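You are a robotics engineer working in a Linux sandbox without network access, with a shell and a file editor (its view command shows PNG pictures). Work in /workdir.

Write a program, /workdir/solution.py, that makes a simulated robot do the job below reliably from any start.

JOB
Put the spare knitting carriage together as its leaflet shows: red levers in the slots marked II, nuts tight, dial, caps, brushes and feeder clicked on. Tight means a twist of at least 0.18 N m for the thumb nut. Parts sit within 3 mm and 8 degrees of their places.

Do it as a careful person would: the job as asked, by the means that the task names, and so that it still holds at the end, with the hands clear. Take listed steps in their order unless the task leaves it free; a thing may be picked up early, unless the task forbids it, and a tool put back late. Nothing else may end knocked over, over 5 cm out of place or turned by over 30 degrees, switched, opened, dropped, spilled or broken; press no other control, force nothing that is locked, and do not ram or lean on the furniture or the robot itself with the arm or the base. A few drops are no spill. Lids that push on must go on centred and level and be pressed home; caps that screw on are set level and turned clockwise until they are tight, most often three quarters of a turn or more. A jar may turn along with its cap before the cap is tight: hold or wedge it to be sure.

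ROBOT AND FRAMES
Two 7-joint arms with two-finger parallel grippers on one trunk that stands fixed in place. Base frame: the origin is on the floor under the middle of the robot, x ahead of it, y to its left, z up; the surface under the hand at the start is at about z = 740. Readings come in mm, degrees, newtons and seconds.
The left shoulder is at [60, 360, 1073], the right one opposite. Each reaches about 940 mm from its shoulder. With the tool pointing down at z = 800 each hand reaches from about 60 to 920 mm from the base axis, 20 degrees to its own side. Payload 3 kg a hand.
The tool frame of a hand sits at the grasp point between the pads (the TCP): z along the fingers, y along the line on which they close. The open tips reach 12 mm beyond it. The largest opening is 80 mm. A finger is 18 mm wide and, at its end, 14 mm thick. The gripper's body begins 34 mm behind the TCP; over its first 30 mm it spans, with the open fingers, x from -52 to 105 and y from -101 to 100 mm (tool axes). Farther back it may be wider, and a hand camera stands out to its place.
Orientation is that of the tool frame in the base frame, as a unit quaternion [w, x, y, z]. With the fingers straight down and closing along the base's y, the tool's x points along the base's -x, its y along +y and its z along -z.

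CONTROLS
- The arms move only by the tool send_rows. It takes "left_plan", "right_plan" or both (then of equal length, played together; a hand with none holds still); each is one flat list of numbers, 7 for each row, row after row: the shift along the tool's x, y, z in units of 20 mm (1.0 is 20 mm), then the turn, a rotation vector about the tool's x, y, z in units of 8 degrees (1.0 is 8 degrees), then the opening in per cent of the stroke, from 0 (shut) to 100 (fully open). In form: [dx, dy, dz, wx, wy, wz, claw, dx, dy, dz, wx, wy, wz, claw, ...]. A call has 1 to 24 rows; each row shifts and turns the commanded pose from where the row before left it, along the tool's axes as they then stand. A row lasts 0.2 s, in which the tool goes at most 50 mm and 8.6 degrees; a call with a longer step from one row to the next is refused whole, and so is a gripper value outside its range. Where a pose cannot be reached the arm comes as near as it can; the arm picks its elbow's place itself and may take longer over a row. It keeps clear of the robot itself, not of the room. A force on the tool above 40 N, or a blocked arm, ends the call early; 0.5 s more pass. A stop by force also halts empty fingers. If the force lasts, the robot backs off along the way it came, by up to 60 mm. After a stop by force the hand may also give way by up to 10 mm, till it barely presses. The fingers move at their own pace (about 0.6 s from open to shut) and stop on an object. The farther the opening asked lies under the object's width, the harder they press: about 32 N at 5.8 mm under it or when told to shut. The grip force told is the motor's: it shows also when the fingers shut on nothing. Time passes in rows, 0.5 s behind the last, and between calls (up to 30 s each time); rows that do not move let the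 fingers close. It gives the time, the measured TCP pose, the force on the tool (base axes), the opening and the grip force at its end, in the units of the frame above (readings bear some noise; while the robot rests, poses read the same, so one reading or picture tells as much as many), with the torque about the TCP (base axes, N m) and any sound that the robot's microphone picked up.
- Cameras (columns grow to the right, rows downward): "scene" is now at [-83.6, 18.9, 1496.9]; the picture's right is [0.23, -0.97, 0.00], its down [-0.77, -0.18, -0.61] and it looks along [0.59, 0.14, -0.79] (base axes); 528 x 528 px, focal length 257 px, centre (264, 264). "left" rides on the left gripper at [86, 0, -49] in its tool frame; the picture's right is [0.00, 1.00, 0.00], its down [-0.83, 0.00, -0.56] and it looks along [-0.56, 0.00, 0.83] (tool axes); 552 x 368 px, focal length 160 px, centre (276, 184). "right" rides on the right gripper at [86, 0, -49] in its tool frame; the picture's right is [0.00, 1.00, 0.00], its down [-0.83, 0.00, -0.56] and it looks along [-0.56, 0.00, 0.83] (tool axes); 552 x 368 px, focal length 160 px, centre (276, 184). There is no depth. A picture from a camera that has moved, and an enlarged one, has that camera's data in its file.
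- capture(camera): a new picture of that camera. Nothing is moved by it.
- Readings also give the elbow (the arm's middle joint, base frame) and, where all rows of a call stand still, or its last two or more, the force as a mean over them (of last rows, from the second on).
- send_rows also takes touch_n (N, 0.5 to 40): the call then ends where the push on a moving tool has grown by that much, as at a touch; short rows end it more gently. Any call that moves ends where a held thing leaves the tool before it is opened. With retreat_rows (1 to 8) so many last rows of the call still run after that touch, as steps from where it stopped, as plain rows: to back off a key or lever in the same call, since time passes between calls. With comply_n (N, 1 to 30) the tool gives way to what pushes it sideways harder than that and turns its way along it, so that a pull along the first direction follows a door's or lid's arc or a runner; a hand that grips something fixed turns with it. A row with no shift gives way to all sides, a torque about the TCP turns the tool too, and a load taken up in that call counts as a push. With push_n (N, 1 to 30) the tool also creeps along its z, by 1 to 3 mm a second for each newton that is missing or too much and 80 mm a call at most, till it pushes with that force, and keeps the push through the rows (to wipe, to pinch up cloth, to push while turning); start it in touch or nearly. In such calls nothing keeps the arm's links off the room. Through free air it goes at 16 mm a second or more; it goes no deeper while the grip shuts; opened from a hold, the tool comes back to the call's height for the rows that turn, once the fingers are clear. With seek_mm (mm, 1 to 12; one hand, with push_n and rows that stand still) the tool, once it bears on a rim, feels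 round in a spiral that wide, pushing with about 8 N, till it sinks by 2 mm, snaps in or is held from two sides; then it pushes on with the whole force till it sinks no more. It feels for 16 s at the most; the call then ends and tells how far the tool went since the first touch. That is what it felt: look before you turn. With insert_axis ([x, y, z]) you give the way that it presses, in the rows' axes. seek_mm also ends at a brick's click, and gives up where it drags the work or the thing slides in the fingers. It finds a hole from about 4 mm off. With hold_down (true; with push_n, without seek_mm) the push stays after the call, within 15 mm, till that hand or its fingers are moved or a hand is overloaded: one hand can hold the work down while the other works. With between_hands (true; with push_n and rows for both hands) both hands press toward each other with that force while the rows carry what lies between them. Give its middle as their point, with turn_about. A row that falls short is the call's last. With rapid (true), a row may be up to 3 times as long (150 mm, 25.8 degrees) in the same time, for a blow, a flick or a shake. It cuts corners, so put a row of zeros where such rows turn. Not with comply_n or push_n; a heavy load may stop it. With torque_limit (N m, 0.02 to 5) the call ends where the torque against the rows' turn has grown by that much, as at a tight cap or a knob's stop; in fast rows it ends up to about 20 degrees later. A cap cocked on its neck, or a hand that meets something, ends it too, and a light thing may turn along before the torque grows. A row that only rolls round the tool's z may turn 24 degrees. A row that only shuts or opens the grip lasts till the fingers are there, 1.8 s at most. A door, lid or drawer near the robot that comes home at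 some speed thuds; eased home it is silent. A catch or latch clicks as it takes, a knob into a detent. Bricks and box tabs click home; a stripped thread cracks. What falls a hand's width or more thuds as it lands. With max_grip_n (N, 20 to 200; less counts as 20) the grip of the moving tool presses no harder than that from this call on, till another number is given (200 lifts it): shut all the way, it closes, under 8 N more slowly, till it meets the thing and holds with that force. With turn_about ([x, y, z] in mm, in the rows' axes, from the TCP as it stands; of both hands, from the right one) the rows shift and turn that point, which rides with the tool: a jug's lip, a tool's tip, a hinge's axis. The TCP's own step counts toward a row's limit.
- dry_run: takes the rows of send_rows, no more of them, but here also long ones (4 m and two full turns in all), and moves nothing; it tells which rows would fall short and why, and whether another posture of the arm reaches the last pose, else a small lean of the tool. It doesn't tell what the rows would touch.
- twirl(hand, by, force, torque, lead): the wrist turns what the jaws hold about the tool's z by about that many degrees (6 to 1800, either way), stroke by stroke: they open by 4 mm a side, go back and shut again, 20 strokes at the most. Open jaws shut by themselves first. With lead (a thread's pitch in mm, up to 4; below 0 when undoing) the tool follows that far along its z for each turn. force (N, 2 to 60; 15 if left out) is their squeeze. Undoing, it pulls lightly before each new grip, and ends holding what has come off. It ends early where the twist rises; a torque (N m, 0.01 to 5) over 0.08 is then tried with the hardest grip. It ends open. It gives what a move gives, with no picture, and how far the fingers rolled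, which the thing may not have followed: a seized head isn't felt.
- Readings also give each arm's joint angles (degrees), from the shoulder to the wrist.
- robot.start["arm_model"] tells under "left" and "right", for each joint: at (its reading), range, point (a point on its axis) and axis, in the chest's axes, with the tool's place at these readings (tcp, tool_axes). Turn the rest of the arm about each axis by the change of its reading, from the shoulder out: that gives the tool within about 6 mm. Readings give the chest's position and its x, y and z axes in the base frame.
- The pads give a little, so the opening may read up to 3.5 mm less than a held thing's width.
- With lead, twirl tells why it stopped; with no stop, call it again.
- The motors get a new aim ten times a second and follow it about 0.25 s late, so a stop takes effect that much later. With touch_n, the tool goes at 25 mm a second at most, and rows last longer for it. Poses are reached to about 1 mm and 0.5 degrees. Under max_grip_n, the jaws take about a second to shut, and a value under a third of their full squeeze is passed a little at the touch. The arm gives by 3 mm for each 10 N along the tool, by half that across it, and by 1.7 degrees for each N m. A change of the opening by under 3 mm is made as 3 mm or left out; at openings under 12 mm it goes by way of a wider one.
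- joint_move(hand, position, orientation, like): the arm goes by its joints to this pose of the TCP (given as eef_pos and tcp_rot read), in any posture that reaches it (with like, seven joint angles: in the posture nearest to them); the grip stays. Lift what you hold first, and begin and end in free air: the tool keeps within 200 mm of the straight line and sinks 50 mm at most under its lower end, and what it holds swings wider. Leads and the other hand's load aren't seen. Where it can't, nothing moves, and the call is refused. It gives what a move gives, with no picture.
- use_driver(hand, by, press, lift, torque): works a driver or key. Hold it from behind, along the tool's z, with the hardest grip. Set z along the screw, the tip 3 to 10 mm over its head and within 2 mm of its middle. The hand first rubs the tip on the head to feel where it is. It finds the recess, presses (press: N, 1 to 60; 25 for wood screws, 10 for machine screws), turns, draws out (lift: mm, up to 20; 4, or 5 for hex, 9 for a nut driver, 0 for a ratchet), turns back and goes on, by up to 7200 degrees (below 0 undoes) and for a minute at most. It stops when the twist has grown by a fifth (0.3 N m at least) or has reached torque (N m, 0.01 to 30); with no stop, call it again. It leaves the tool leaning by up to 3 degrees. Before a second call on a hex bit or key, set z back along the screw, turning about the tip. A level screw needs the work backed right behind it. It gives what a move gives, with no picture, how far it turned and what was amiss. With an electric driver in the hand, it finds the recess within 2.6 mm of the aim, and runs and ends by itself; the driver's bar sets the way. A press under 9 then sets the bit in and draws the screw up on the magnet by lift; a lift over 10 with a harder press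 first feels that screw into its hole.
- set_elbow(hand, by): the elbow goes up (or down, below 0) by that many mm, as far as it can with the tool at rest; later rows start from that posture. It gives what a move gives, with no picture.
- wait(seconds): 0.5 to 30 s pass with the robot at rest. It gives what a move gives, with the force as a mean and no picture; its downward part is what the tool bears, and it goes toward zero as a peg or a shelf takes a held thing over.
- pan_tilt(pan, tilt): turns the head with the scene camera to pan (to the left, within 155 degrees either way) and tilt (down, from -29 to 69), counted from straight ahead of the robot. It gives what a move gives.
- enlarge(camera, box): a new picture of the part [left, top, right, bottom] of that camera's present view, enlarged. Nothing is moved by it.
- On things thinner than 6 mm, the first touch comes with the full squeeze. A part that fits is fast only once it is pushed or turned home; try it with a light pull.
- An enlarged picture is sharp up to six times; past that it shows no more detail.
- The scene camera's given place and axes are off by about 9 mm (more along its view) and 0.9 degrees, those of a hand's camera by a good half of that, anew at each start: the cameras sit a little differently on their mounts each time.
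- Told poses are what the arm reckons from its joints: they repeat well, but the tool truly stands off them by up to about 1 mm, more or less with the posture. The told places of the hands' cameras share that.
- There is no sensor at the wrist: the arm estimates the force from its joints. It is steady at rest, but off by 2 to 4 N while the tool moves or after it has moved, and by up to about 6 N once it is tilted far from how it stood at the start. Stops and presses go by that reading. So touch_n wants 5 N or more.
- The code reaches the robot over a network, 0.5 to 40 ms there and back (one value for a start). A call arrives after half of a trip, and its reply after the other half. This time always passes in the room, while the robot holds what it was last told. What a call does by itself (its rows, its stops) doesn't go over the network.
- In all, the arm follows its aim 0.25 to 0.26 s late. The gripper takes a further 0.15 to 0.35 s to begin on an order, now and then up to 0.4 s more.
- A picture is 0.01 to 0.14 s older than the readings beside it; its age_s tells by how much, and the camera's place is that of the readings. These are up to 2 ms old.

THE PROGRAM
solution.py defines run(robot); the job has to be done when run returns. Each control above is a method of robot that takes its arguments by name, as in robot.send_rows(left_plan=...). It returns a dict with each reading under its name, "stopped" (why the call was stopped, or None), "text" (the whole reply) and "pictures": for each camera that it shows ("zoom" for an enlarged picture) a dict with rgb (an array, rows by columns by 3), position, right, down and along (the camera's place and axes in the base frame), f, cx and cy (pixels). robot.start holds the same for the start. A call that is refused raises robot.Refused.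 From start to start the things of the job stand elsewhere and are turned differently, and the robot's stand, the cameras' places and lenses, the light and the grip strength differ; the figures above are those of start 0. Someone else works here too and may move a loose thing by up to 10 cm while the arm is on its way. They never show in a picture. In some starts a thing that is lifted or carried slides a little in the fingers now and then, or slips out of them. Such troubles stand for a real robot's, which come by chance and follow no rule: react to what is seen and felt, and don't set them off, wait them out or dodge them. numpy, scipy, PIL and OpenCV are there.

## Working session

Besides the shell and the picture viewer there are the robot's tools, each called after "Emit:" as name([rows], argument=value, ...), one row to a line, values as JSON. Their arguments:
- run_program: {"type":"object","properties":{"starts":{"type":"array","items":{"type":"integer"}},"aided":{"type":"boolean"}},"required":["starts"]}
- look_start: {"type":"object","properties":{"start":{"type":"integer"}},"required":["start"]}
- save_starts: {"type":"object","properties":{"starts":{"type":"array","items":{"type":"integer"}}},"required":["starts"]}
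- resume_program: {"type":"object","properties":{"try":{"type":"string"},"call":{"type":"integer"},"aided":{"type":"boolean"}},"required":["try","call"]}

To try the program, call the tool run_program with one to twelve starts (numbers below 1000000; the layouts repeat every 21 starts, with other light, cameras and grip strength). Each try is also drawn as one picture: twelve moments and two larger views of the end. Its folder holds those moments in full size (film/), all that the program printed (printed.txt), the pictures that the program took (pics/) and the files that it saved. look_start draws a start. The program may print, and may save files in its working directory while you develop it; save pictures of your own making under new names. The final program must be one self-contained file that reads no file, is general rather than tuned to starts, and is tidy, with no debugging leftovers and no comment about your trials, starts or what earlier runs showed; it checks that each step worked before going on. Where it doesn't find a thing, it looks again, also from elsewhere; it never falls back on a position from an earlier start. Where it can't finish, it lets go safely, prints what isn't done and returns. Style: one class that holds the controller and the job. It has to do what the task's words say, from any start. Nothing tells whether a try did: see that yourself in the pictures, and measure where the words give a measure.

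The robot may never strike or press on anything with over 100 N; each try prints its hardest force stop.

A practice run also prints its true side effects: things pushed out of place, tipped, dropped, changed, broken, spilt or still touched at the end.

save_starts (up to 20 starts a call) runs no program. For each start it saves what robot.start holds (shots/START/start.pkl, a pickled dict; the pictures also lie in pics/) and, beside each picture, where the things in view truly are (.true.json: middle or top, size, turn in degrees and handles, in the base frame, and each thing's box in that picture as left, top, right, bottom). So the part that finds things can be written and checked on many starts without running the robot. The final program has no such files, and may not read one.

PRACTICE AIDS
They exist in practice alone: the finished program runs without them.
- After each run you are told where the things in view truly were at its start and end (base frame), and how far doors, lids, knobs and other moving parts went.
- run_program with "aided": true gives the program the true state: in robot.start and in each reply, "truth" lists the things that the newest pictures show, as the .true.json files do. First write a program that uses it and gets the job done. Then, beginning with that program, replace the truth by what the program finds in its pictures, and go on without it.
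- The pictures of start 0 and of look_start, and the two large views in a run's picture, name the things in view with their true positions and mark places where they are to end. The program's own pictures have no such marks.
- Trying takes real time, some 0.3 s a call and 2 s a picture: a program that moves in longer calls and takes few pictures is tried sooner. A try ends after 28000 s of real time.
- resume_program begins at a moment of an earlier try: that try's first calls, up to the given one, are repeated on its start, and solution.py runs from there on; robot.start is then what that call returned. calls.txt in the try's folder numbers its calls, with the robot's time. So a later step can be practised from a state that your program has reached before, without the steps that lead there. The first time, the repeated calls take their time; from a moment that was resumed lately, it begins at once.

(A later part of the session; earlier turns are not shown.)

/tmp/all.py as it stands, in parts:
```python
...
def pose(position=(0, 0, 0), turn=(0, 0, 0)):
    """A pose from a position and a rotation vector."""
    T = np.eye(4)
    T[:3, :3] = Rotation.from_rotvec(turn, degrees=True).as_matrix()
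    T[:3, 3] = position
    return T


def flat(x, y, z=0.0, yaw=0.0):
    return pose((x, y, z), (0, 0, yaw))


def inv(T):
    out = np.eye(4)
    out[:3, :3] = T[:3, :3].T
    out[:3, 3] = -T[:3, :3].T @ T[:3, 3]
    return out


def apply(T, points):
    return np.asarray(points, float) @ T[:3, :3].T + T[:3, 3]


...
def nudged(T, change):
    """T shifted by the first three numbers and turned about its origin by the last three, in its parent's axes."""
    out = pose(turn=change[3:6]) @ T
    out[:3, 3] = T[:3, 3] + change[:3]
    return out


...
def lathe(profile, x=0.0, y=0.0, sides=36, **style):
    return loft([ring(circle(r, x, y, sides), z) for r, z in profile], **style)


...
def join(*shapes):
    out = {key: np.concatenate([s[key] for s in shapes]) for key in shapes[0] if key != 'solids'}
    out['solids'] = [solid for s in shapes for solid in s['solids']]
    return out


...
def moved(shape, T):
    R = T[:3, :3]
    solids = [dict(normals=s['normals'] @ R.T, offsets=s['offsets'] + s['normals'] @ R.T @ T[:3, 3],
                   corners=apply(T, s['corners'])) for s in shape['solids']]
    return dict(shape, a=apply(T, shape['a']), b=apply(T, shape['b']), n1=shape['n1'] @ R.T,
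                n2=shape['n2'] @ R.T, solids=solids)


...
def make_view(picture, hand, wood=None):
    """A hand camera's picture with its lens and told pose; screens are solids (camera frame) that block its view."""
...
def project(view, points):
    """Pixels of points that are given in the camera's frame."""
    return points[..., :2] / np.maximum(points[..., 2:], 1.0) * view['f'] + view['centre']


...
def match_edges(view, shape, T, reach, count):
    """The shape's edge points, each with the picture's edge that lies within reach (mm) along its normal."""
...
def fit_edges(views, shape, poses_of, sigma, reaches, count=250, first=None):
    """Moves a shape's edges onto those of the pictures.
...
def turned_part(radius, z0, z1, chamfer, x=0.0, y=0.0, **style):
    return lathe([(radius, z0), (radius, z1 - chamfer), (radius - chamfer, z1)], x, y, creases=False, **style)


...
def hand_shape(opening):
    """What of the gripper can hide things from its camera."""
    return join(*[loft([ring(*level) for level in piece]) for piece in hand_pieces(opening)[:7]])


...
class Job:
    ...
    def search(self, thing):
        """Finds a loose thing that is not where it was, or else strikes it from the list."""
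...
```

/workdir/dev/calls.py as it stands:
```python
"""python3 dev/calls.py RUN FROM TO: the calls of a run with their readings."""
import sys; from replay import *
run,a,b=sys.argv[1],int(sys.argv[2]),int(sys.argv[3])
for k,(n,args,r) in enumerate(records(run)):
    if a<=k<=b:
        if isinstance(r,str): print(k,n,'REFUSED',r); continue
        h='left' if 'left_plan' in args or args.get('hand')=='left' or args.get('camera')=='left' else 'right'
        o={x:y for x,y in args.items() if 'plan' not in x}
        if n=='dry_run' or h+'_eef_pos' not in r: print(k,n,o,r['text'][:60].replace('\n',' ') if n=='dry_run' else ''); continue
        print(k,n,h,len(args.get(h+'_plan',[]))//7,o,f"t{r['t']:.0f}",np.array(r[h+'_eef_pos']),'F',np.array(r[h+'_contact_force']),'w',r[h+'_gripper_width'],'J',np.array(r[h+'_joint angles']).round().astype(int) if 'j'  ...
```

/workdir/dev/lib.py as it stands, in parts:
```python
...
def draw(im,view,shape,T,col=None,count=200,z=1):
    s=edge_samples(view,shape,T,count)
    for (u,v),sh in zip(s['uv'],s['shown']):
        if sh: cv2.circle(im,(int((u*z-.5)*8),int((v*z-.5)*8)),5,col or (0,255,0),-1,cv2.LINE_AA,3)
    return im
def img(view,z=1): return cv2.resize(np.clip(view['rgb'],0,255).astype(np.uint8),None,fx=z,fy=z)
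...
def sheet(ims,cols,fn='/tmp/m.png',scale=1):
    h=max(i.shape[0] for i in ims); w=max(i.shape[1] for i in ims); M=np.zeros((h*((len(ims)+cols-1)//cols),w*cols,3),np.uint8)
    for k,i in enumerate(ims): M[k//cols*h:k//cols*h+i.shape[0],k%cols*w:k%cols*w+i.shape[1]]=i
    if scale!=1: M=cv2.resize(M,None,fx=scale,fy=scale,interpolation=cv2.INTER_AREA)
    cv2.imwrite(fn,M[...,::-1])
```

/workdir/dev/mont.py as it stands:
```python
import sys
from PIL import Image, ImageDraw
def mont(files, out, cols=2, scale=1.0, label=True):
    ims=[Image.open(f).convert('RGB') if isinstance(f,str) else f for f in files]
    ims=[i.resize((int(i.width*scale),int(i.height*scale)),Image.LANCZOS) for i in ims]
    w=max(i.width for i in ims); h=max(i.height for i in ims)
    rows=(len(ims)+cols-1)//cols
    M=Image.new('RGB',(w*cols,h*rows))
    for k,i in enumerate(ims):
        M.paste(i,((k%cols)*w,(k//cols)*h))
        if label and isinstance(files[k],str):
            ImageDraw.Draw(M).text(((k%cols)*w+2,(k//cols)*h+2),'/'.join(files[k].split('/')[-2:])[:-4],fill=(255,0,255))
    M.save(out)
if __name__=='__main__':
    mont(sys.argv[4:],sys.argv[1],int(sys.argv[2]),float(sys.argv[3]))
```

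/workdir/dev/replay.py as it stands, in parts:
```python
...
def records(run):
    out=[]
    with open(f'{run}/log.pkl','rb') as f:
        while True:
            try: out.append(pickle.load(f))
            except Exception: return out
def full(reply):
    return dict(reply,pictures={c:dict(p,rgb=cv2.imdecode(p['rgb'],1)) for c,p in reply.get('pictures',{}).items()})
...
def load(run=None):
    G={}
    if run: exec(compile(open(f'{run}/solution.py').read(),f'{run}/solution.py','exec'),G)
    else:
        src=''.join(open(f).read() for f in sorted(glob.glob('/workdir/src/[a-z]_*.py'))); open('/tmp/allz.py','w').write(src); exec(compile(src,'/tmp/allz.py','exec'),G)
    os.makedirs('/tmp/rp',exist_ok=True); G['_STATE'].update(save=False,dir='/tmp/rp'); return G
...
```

```bash
cd /workdir/dev && python3 calls.py ../runs/026_start16 255 266; python3 - <<'E'
from replay import *
R=records('../runs/026_start16')
print(R[263][1]); print(R[263][2]['text'][800:]); print(R[263][2]['stopped']); print(R[262][2]['text'][:1200])
E
```

```text
255 send_rows left 3 {} t419 [703.8 -27.1 753. ] F [0.7 1.3 0.7] w 50.8 J   
256 enlarge {'camera': 'left', 'box': [213, 208, 327, 284]} 
257 dry_run {} every row is in reach
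258 send_rows left 19 {} t424 [638.2 250.8 844.2] F [ 0.2  2.  -0.4] w 50.8 J   
259 enlarge {'camera': 'left', 'box': [196, 196, 344, 295]} 
260 enlarge {'camera': 'left', 'box': [185, 129, 357, 244]} 
261 send_rows left 6 {'touch_n': 12} t426 [638.1 250.3 820.5] F [0.1 1.2 0.8] w 50.8 J   
262 send_rows left 14 {'touch_n': 9} t430 [638.9 250.1 799. ] F [-1.7  2.3  1.3] w 50.8 J   
263 send_rows left 3 {} t431 [638.4 250.5 798.5] F [-0.3  2.6 -1.1] w 59.8 J  stopped in row 1 (left hand): the force on the tool passed its limit a 
264 send_rows left 4 {} t432 [638.6 250.3 806. ] F [-0.2  3.3 -1.3] w 59.8 J   
265 send_rows left 4 {} t433 [638.4 250.5 853.4] F [ 0.2  2.2 -0.6] w 59.8 J   
266 enlarge {'camera': 'left', 'box': [221, 161, 322, 228]} 
{'left_plan': [0.0, 0.0, 0.0, 0.0, 0.0, 0.0, 75.0, 0.0, 0.0, 0.0, 0.0, 0.0, 0.0, 75.0, 0.0, 0.0, 0.0, 0.0, 0.0, 0.0, 75.0]}
1.0, 0.0, 0.0], [0.0, 1.0, 0.0], [0.0, 0.0, 1.0]]
head pan, tilt: [13.0, 54.2]
stops so far: 1, the hardest at 40 N
stopped in row 1 (left hand): the force on the tool passed its limit at 40 N (the readings are from after the stop); the commanded pose is now the measured one
stopped in row 1 (left hand): the force on the tool passed its limit at 40 N (the readings are from after the stop); the commanded pose is now the measured one
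t: 429.6
left_eef_pos: [638.9, 250.1, 799.0]
left_tcp_rot: [0.0, 0.129, 0.992, 0.001]
left_contact_force: [-1.7, 2.3, 1.3]
left_wrist_torque: [-0.23, 0.01, 0.11]
left_gripper_width: 50.8
left_grip_force: 27.0
left_joint angles: [8.2, 32.1, 2.5, 117.9, -2.8, 30.0, -2.1]
left_elbow: [295.0, 323.1, 1297.0]
right_eef_pos: [591.0, -520.1, 1100.3]
right_tcp_rot: [0.0, -0.002, 1.0, 0.0]
right_contact_force: [-0.7, 0.4, -0.1]
right_wrist_torque: [0.04, -0.11, -0.01]
right_gripper_width: 21.1
right_grip_force: 0.1
right_joint angles: [46.4, 0.0, -63.2, 114.2, 0.0, 65.8, -17.0]
right_elbow: [139.2, -384.0, 1389.1]
left joints allow a turn about the tool's z of: [240.0, -160.0]
chest position: [0.0, -0.0, 1072.8]
chest axes: [[1.0, 0.0, 0.0001], [0.0, 1.0, 0.0], [-0.0001, 0.0, 1.0]]
head pan, tilt: [13.0, 54.2]
```

```bash
cd /workdir/dev && grep -n "MOVE.*brush" ../runs/026_start{0,1,14}/notes.txt | cut -c1-200; grep -A8 "MOVE.*brush fit" ../runs/026_start14/notes.txt | cut -c1-200 | head -30; ls ../runs/026_start4/f7[2-6]*.jpg
```

```text
../runs/026_start0/notes.txt:214:669 1119s MOVE 18 brush fit left cost 0.15 [0 0 0] from [654.62 -63.33 740.29] to [546.31 230.62 764.18] tilts 0.00 0.02
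../runs/026_start0/notes.txt:224:690 1151s MOVE 19 brush fetch right cost 46.78 [-28 -14 0] from [899.86 -125.81 740.23] to [695.00 -105.00 740.22] tilts 0.00 0.00
../runs/026_start0/notes.txt:228:706 1182s MOVE 19 brush fit right cost 2.19 [0 0 0] from [695.00 -105.00 740.22] to [545.12 68.32 764.19] tilts 0.00 0.02
../runs/026_start1/notes.txt:209:670 1135s MOVE 18 brush fit left cost 0.11 [0 0 0] from [586.82 -122.24 740.09] to [544.78 331.71 764.04] tilts 0.01 0.02
../runs/026_start1/notes.txt:224:700 1178s MOVE 19 brush fit right cost 12.21 [-8 0 0] from [853.97 -212.68 740.01] to [544.90 168.74 764.04] tilts 0.01 0.02
../runs/026_start14/notes.txt:199:644 1075s MOVE 18 brush fit left cost 0.24 [0 0 0] from [593.97 5.48 739.99] to [544.92 281.50 763.90] tilts 0.01 0.02
../runs/026_start14/notes.txt:209:666 1109s MOVE 19 brush fit right cost 13.44 [-8 0 0] from [807.22 -42.72 740.00] to [543.77 119.08 763.93] tilts 0.02 0.02
644 1075s MOVE 18 brush fit left cost 0.24 [0 0 0] from [593.97 5.48 739.99] to [544.92 281.50 763.90] tilts 0.01 0.02
649 1085s sight score 0.76 share 0.68 moved [-1.05 0.84 -0.02] tilt 0.01
653 1092s closed 15.00 of 16 at [0.48 0.08 0.93] F [-1.10 -0.20 0.50] 42.00
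654 1092s held [0.72 0.87] vs plan [-0.07 -0.26 1.16] [0.61 0.66 -1.07]
657 1097s slide 0.48 [-0.19 0.01 0.15] [-0.39 -0.52 -0.20] scores 1.46 [1.42 1.42 1.47 1.39 0.94 0.95 0.89] width 15.00
658 1097s carriage [-0.41 -0.42 0.08] 0.23 share 0.61
659 1097s pin [-0.62 1.19 -0.00] share 0.91
661 1102s down [0.40 -1.02 1.24] F [-0.30 -1.50 3.20] w 15.00  
662 1105s down [0.30 -1.22 -0.16] F [0.10 -3.30 1.10] w 15.00 touch heard: snap
--
666 1109s MOVE 19 brush fit right cost 13.44 [-8 0 0] from [807.22 -42.72 740.00] to [543.77 119.08 763.93] tilts 0.02 0.02
671 1117s sight score 0.70 share 0.67 moved [-0.63 0.71 -0.14] tilt 0.02
675 1124s closed 15.10 of 16 at [-0.03 0.23 -0.59] F [-0.10 -0.10 1.90] 42.20
676 1124s held [0.67 0.78] vs plan [1.41 -0.36 -1.35] [-0.10 -0.95 1.00]
680 1130s slide 0.61 [-0.11 0.15 -0.12] [-0.32 -1.24 0.49] scores 1.61 [1.28 1.28 1.22 1.37 1.06 1.07 1.09] width 15.10
681 1130s carriage [0.07 0.63 0.88] 0.01 share 0.77
682 1130s pin [-0.06 -2.72 -0.01] share 0.91
684 1136s down [0.47 1.02 1.81] F [-1.40 0.00 7.70] w 15.10  
685 1138s down [-0.03 0.22 0.71] F [-0.30 0.30 2.00] w 15.10 touch heard: snap
../runs/026_start4/f725.jpg
../runs/026_start4/f726.jpg
../runs/026_start4/f727.jpg
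../runs/026_start4/f728.jpg
../runs/026_start4/f731.jpg
../runs/026_start4/f732.jpg
../runs/026_start4/f736.jpg
../runs/026_start4/f737.jpg
../runs/026_start4/f741.jpg
../runs/026_start4/f742.jpg
../runs/026_start4/f743.jpg
../runs/026_start4/f744.jpg
../runs/026_start4/f747.jpg
../runs/026_start4/f748.jpg
../runs/026_start4/f752.jpg
../runs/026_start4/f753.jpg
../runs/026_start4/f757.jpg
../runs/026_start4/f758.jpg
../runs/026_start4/f759.jpg
../runs/026_start4/f760.jpg
../runs/026_start4/f763.jpg
../runs/026_start4/f764.jpg
../runs/026_start4/f768.jpg
../runs/026_start4/f769.jpg
```

```bash
cd /workdir && python3 dev/mont.py /tmp/m.png 3 1 runs/026_start14/f649.jpg runs/026_start14/f654.jpg runs/026_start14/f657.jpg runs/026_start4/f731.jpg runs/026_start4/f736.jpg runs/026_start14/f666.jpg
```

```text
(no output)
```

View /tmp/m.png

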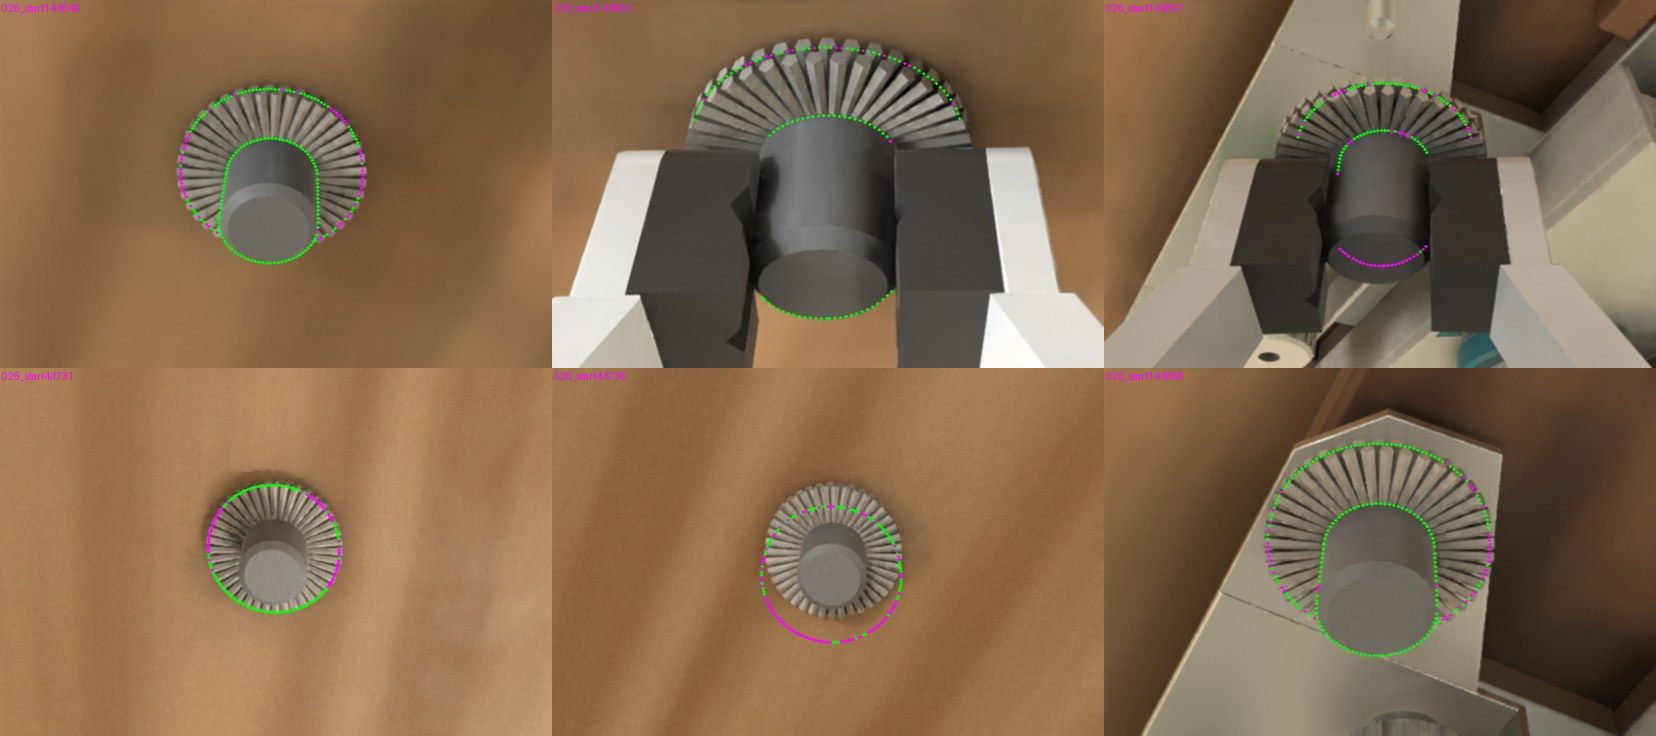

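```bash
cd /workdir/dev && cat > t_brush.py <<'E'
from replay import *
from lib import *
import re, itertools
run='../runs/026_start4'; R=records(run)
st=pickle.load(open(sorted(glob.glob(run+'/state7*.pkl'))[-1],'rb'))
V=[]
for k in range(728,865):
    n,a,r=R[k]
    if n=='enlarge' and a['box'][2]-a['box'][0]<150:
        v=make_view(full(r)['pictures']['zoom'],a['camera']); C=inv(v['told']@st['mount'][a['camera']])
        uv=project(v,apply(C,[564,-214,750.]))
        if np.linalg.norm(uv-[276,184])<90: V.append((v,C))
print(len(V)); V=V[:6]
T0=flat(564,-214,st['table'])
def shape(r,z0,z1,h,c,rh=8): return join(lathe([(r,z0),(r,z1)],creases=False),turned_part(rh,z1,h,c))
x,sh=fit_edges([v for v,_ in V],shape(16.5,1.3,4,19,1.25),lambda x:[C@nudged(T0,x) for _,C in V],(5,5,.3,.01,.01,.01),(5,3,2,1.4,.9,.6,.5),200)
T0=nudged(T0,x); print(T0[:3,3],sh, st['table'])
def q(s):
    x,sh=fit_edges([v for v,_ in V],s,lambda x:[C@nudged(T0,x) for _,C in V],(1,1,.05,.01,.01,.01),(1.2,.8,.5),200)
    out=[]
    for view,C in V:
        m=match_edges(view,s,C@nudged(T0,x),.5,200); e=np.linalg.norm(m['uv']-m['found'],axis=1)/m['scale']
        out.append(np.mean(np.exp(-(e/.2)**2)*np.clip(m['strength']/.03,0,1)))
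    return np.mean(out)
p=[16.5,1.3,4,19,1.25,8]; best=q(shape(*p))
for step in (.6,.3,.3,.15):
    for i in range(6):
        for d in (step,-step):
            while True:
                t=list(p); t[i]+=d
                if t[1]>=t[2]: break
                s=q(shape(*t))
                if s>best: best,p=s,t
                else: break
    print(np.array(p),best)
sheet([draw(img(v,2),v,shape(*p),C@T0,z=2)[120:620,300:800] for v,C in V],3)
E
python3 t_brush.py
```

```text
67
[ 563.96 -213.82  739.83] [np.float64(0.885), np.float64(0.8), np.float64(0.835), np.float64(0.955), np.float64(0.95), np.float64(0.855)] 740.6486535826211
[16.5   0.7   4.   18.4   1.25  8.  ] 0.6119648221830781
[16.5   0.4   4.   18.4   1.25  8.  ] 0.6188350215944901
[16.5   0.4   4.   18.4   1.25  8.  ] 0.6188350215944901
[16.5   0.25  4.   18.4   1.25  8.  ] 0.6205728553350651
```

View /tmp/m.png

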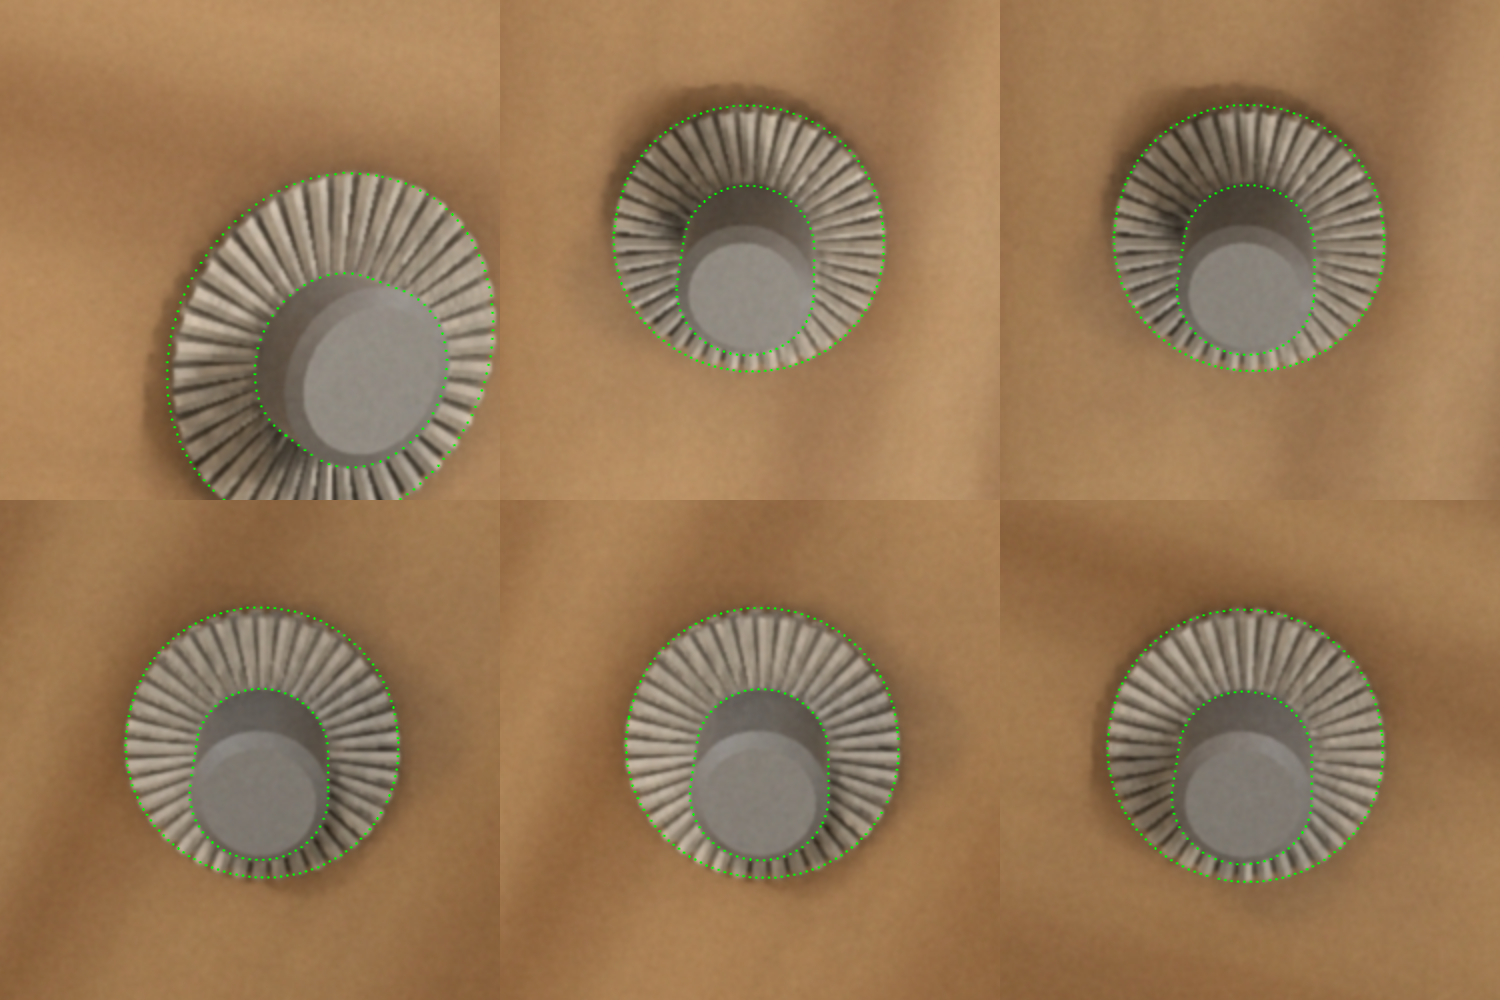

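```bash
cd /workdir/dev && cat > t_brush2.py <<'E'
from replay import *
from lib import *
import re, itertools
P=[]
for run in sorted(glob.glob('../runs/026*')):
    R=records(run); kind_=None
    for l in open(run+'/notes.txt'):
        m=re.search(r'^ *(\d+) .* MOVE (\d+) (.*?) (fit|fetch) (\w+).* from \[(.*?)\]',l)
        if m: st=pickle.load(open(f'{run}/state{int(m[1]):03d}.pkl','rb')); kind_,hand=m[3],m[5]; T=pose(np.array(m[6].split(),float))
        m=re.search(r'^ *(\d+) +\d+s (sight|held) ',l)
        if m and kind_=='brush':
            v=make_view(full(R[int(m[1])][2])['pictures']['zoom'],hand); C=inv(v['told']@st['mount'][hand])
            if m[2]=='sight': a=(v,C); T=pose(np.array(re.search(r'moved \[(.*?)\]',l)[1].split(),float))@T
            else:
                v['screens']=moved(hand_shape(15),inv(st['told_mount'][hand]@st['mount'][hand]))['solids']; P.append(([a,(v,C)],T))
print(len(P))
def shape(r,z0,z1,h,c,rh=8,r1=None): return join(lathe([(r,z0),(r1 or r,z1)],creases=False),turned_part(rh,z1,h,c))
def q(s,show=False):
    out=[];ims=[]
    for V,T0 in P[:10]:
        f=lambda x:[V[0][1]@pose(x[:3])@T0,V[1][1]@pose(x[:3]+[x[3],x[4],0])@T0]
        x,sh=fit_edges([v for v,_ in V],s,f,(1.5,1.5,.4,.5,.5),(2,1.2,.8,.5),200)
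        for (view,C),T in zip(V,f(x)):
            m=match_edges(view,s,T,.5,200); e=np.linalg.norm(m['uv']-m['found'],axis=1)/m['scale']
            out.append(np.mean(np.exp(-(e/.2)**2)*np.clip(m['strength']/.03,0,1)))
            if show: ims.append(draw(img(view),view,s,T))
        if show: print(x)
    if show: sheet(ims[:9],3)
    return np.mean(out)
p=[16.5,0.7,4,18.5,1.25,8,16]; best=q(shape(*p))
for step in (.5,.25):
    for i in range(7):
        for d in (step,-step):
            while True:
                t=list(p); t[i]+=d
                if t[1]>=t[2]: break
                s=q(shape(*t))
                if s>best: best,p=s,t
                else: break
    print(np.array(p),best)
q(shape(*p),True)
E
time python3 t_brush2.py
```

```text
15
[16.5   0.7   3.5  18.5   1.25  8.   16.5 ] 0.6768970243144818
[16.75  0.45  3.5  18.5   1.5   8.   16.75] 0.7586902803615888
[ 0.05 -0.17  0.21  0.13 -0.01]
[-0.04 -0.12  0.17  0.1   0.52]
[-0.05 -0.24  0.36  0.13  0.04]
[ 0.34  0.07  0.16 -0.08 -0.27]
[ 0.38 -0.03 -0.21 -0.25  0.32]
[ 1.55  0.2  -0.4  -0.3   0.36]
[ 0.04 -0.11  0.47  0.19 -0.29]
[-0.12 -0.1   0.78  0.61 -0.23]
[ 0.22  0.23  0.18 -0.42  0.6 ]
[ 0.21  0.13  0.38 -0.22  0.36]
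real	0m9.079s
user	0m8.713s
sys	0m0.369s
```

View /tmp/m.png

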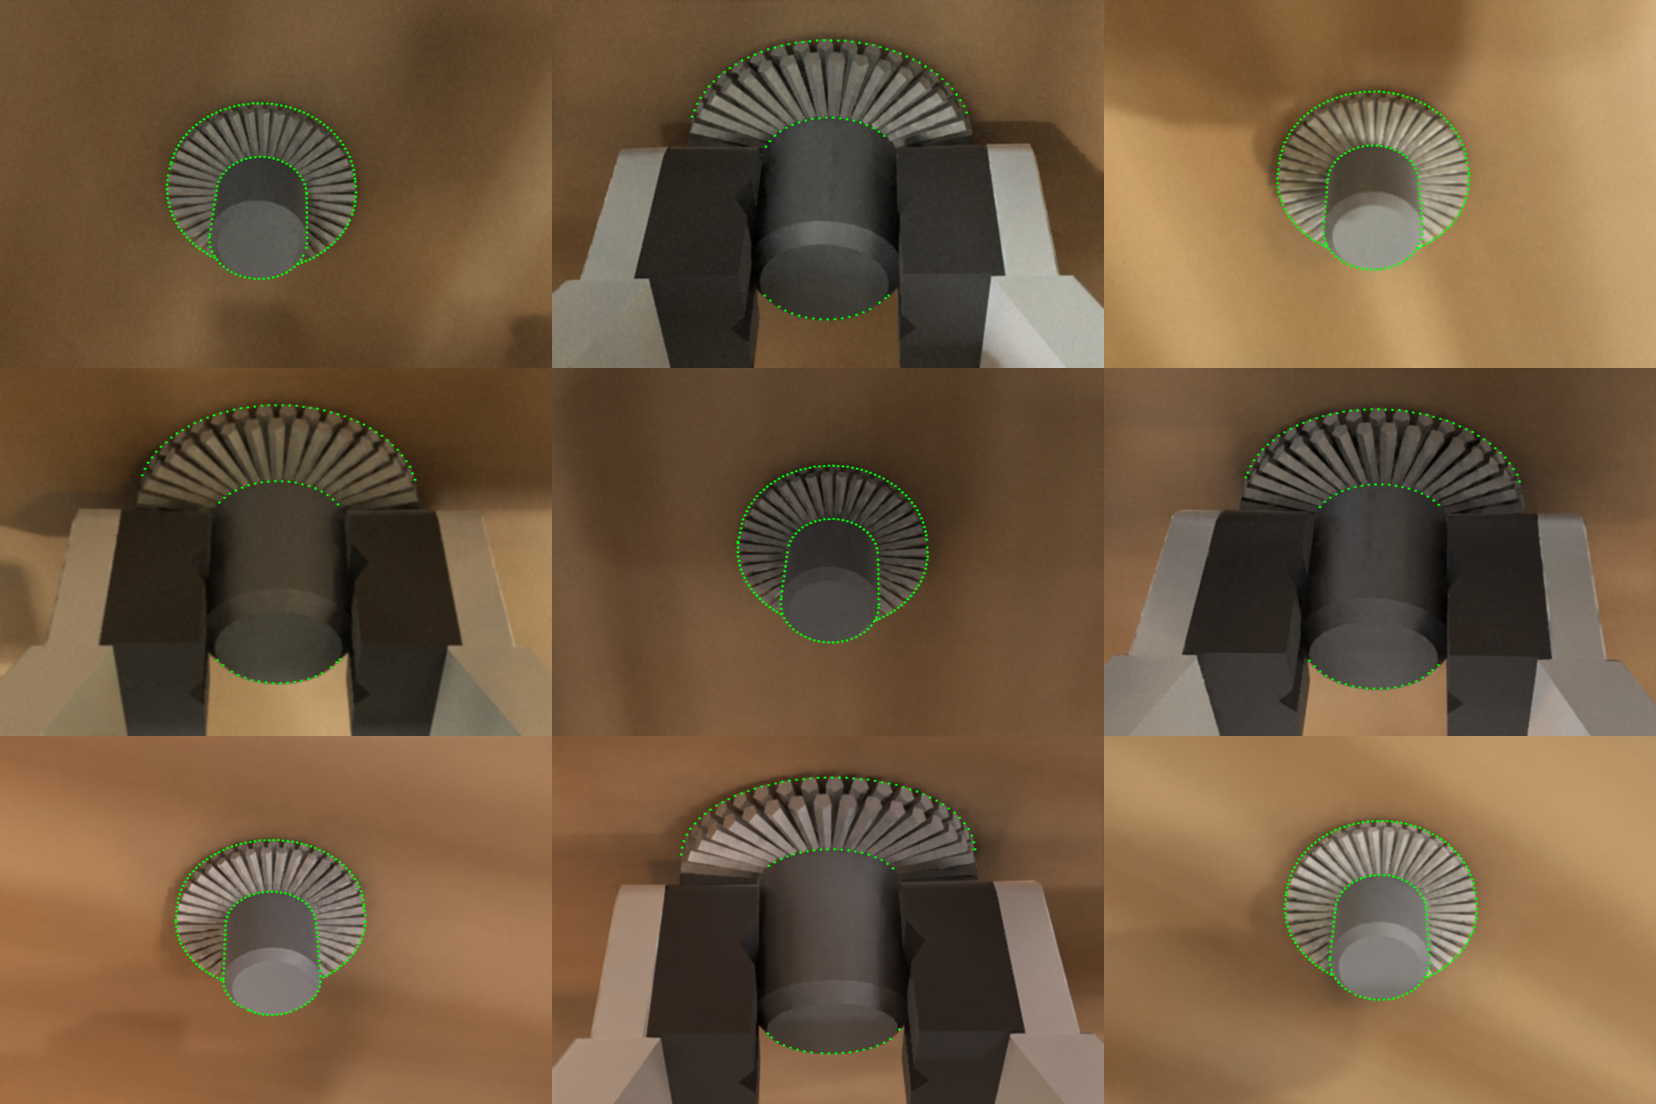

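```bash
cd /workdir && sed -n 128,192p runs/026_start16/notes.txt | grep -v "  start\|leads" | cut -c1-220; ls runs/026_start16/f3[23]*.jpg runs/026_start16/f4[23]*.jpg | tr '\n' ' '; python3 dev/mont.py /tmp/m.png 3 1 runs/026_start16/f{302,307,325,328,423,447}.jpg
```

```text
325  530s LOCATED handle 0.81 tilt 95.09 yaw 90.34 [694.41 517.84 750.69]
325  530s MOVE 11 handle fetch left cost 47.73 [-28.00 48.00 -19.09 59.98] from [694.56 491.75 753.01] to [670.05 561.43 744.12] tilts 95.09 19.09
328  541s sight score 0.65 share 0.87 moved [-0.30 -0.28 -0.14] tilt 94.97
330  545s bad grasp touch stops so far: 1, the hardest at 40 N [0.45 0.20 13.68]
333  549s TROUBLE fit a handle - the fingers did not close well on the handle
347  575s LOCATED handle 0.83 tilt 95.13 yaw 90.38 [694.46 517.99 750.64]
347  575s MOVE 11 handle fetch left cost 57.75 [30.00 -28.00 37.13 59.81] from [694.63 491.89 752.98] to [670.10 554.19 747.44] tilts 95.13 37.13
351  591s sight score 0.72 share 0.94 moved [-0.20 -0.54 0.43] tilt 95.10
353  595s bad grasp touch stops so far: 1, the hardest at 40 N [0.33 0.03 12.48]
356  598s TROUBLE fit a handle - the fingers did not close well on the handle
370  624s LOCATED handle 0.83 tilt 95.03 yaw 90.45 [694.62 517.68 750.75]
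370  624s MOVE 11 handle fetch left cost 76.72 [-22.00 44.00 -29.03 58.61] from [694.82 491.59 753.05] to [670.10 557.29 746.02] tilts 95.03 29.03
373  637s sight score 0.68 share 0.89 moved [-0.02 -0.18 -0.32] tilt 95.14
377  644s closed 9.30 of 10.40 at [0.55 -0.19 0.06] F [-0.10 2.00 -1.20] 27.60
380  652s put down [0.30 -0.45 -0.12] [1.60 -0.70 2.80] 9.30  stops so far: 1, the hardest at 40 N
398  682s LOCATED handle 0.82 tilt 95.06 yaw 102.42 [666.24 580.37 750.69]
398  682s MOVE 11 handle fetch left cost 47.57 [-28.00 48.00 -19.06 59.98] from [671.85 554.88 753.01] to [691.71 612.10 744.11] tilts 95.06 19.06
401  693s sight score 0.74 share 0.85 moved [-0.04 -0.38 -0.40] tilt 95.14
403  697s bad grasp touch stops so far: 1, the hardest at 40 N [0.22 0.25 13.47]
406  701s TROUBLE fit a handle - the fingers did not close well on the handle
420  724s LOCATED handle 0.80 tilt 95.05 yaw 101.86 [667.17 580.89 750.69]
420  724s MOVE 11 handle fetch left cost 47.59 [-28.00 48.00 -19.05 59.98] from [672.53 555.35 752.99] to [696.76 611.63 744.11] tilts 95.05 19.05
423  735s sight score 0.77 share 0.77 moved [-0.19 -0.39 -0.05] tilt 95.07
427  742s closed 9.30 of 10.40 at [0.06 0.24 0.34] F [-0.40 2.30 -0.40] 26.40
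430  750s put down [-0.10 -0.13 0.04] [1.40 -0.60 3.40] 9.30  stops so far: 1, the hardest at 40 N
447  780s LOCATED handle 0.86 tilt 0.10 yaw 100.87 [696.08 609.25 766.40]
447  780s MOVE 11 handle fit left cost 1.38 [0 0 0] from [696.08 609.25 740.20] to [674.79 249.89 786.20] tilts 0.00 0.02
450  786s sight score 0.71 share 0.85 moved [-0.20 -0.11 0.49] tilt 0.03
runs/026_start16/f321.jpg runs/026_start16/f325.jpg runs/026_start16/f328.jpg runs/026_start16/f337.jpg runs/026_start16/f338.jpg runs/026_start16/f339.jpg runs/026_start16/f420.jpg runs/026_start16/f423.jpg runs/026_start16/f438.jpg runs/026_start16/f439.jpg 
```

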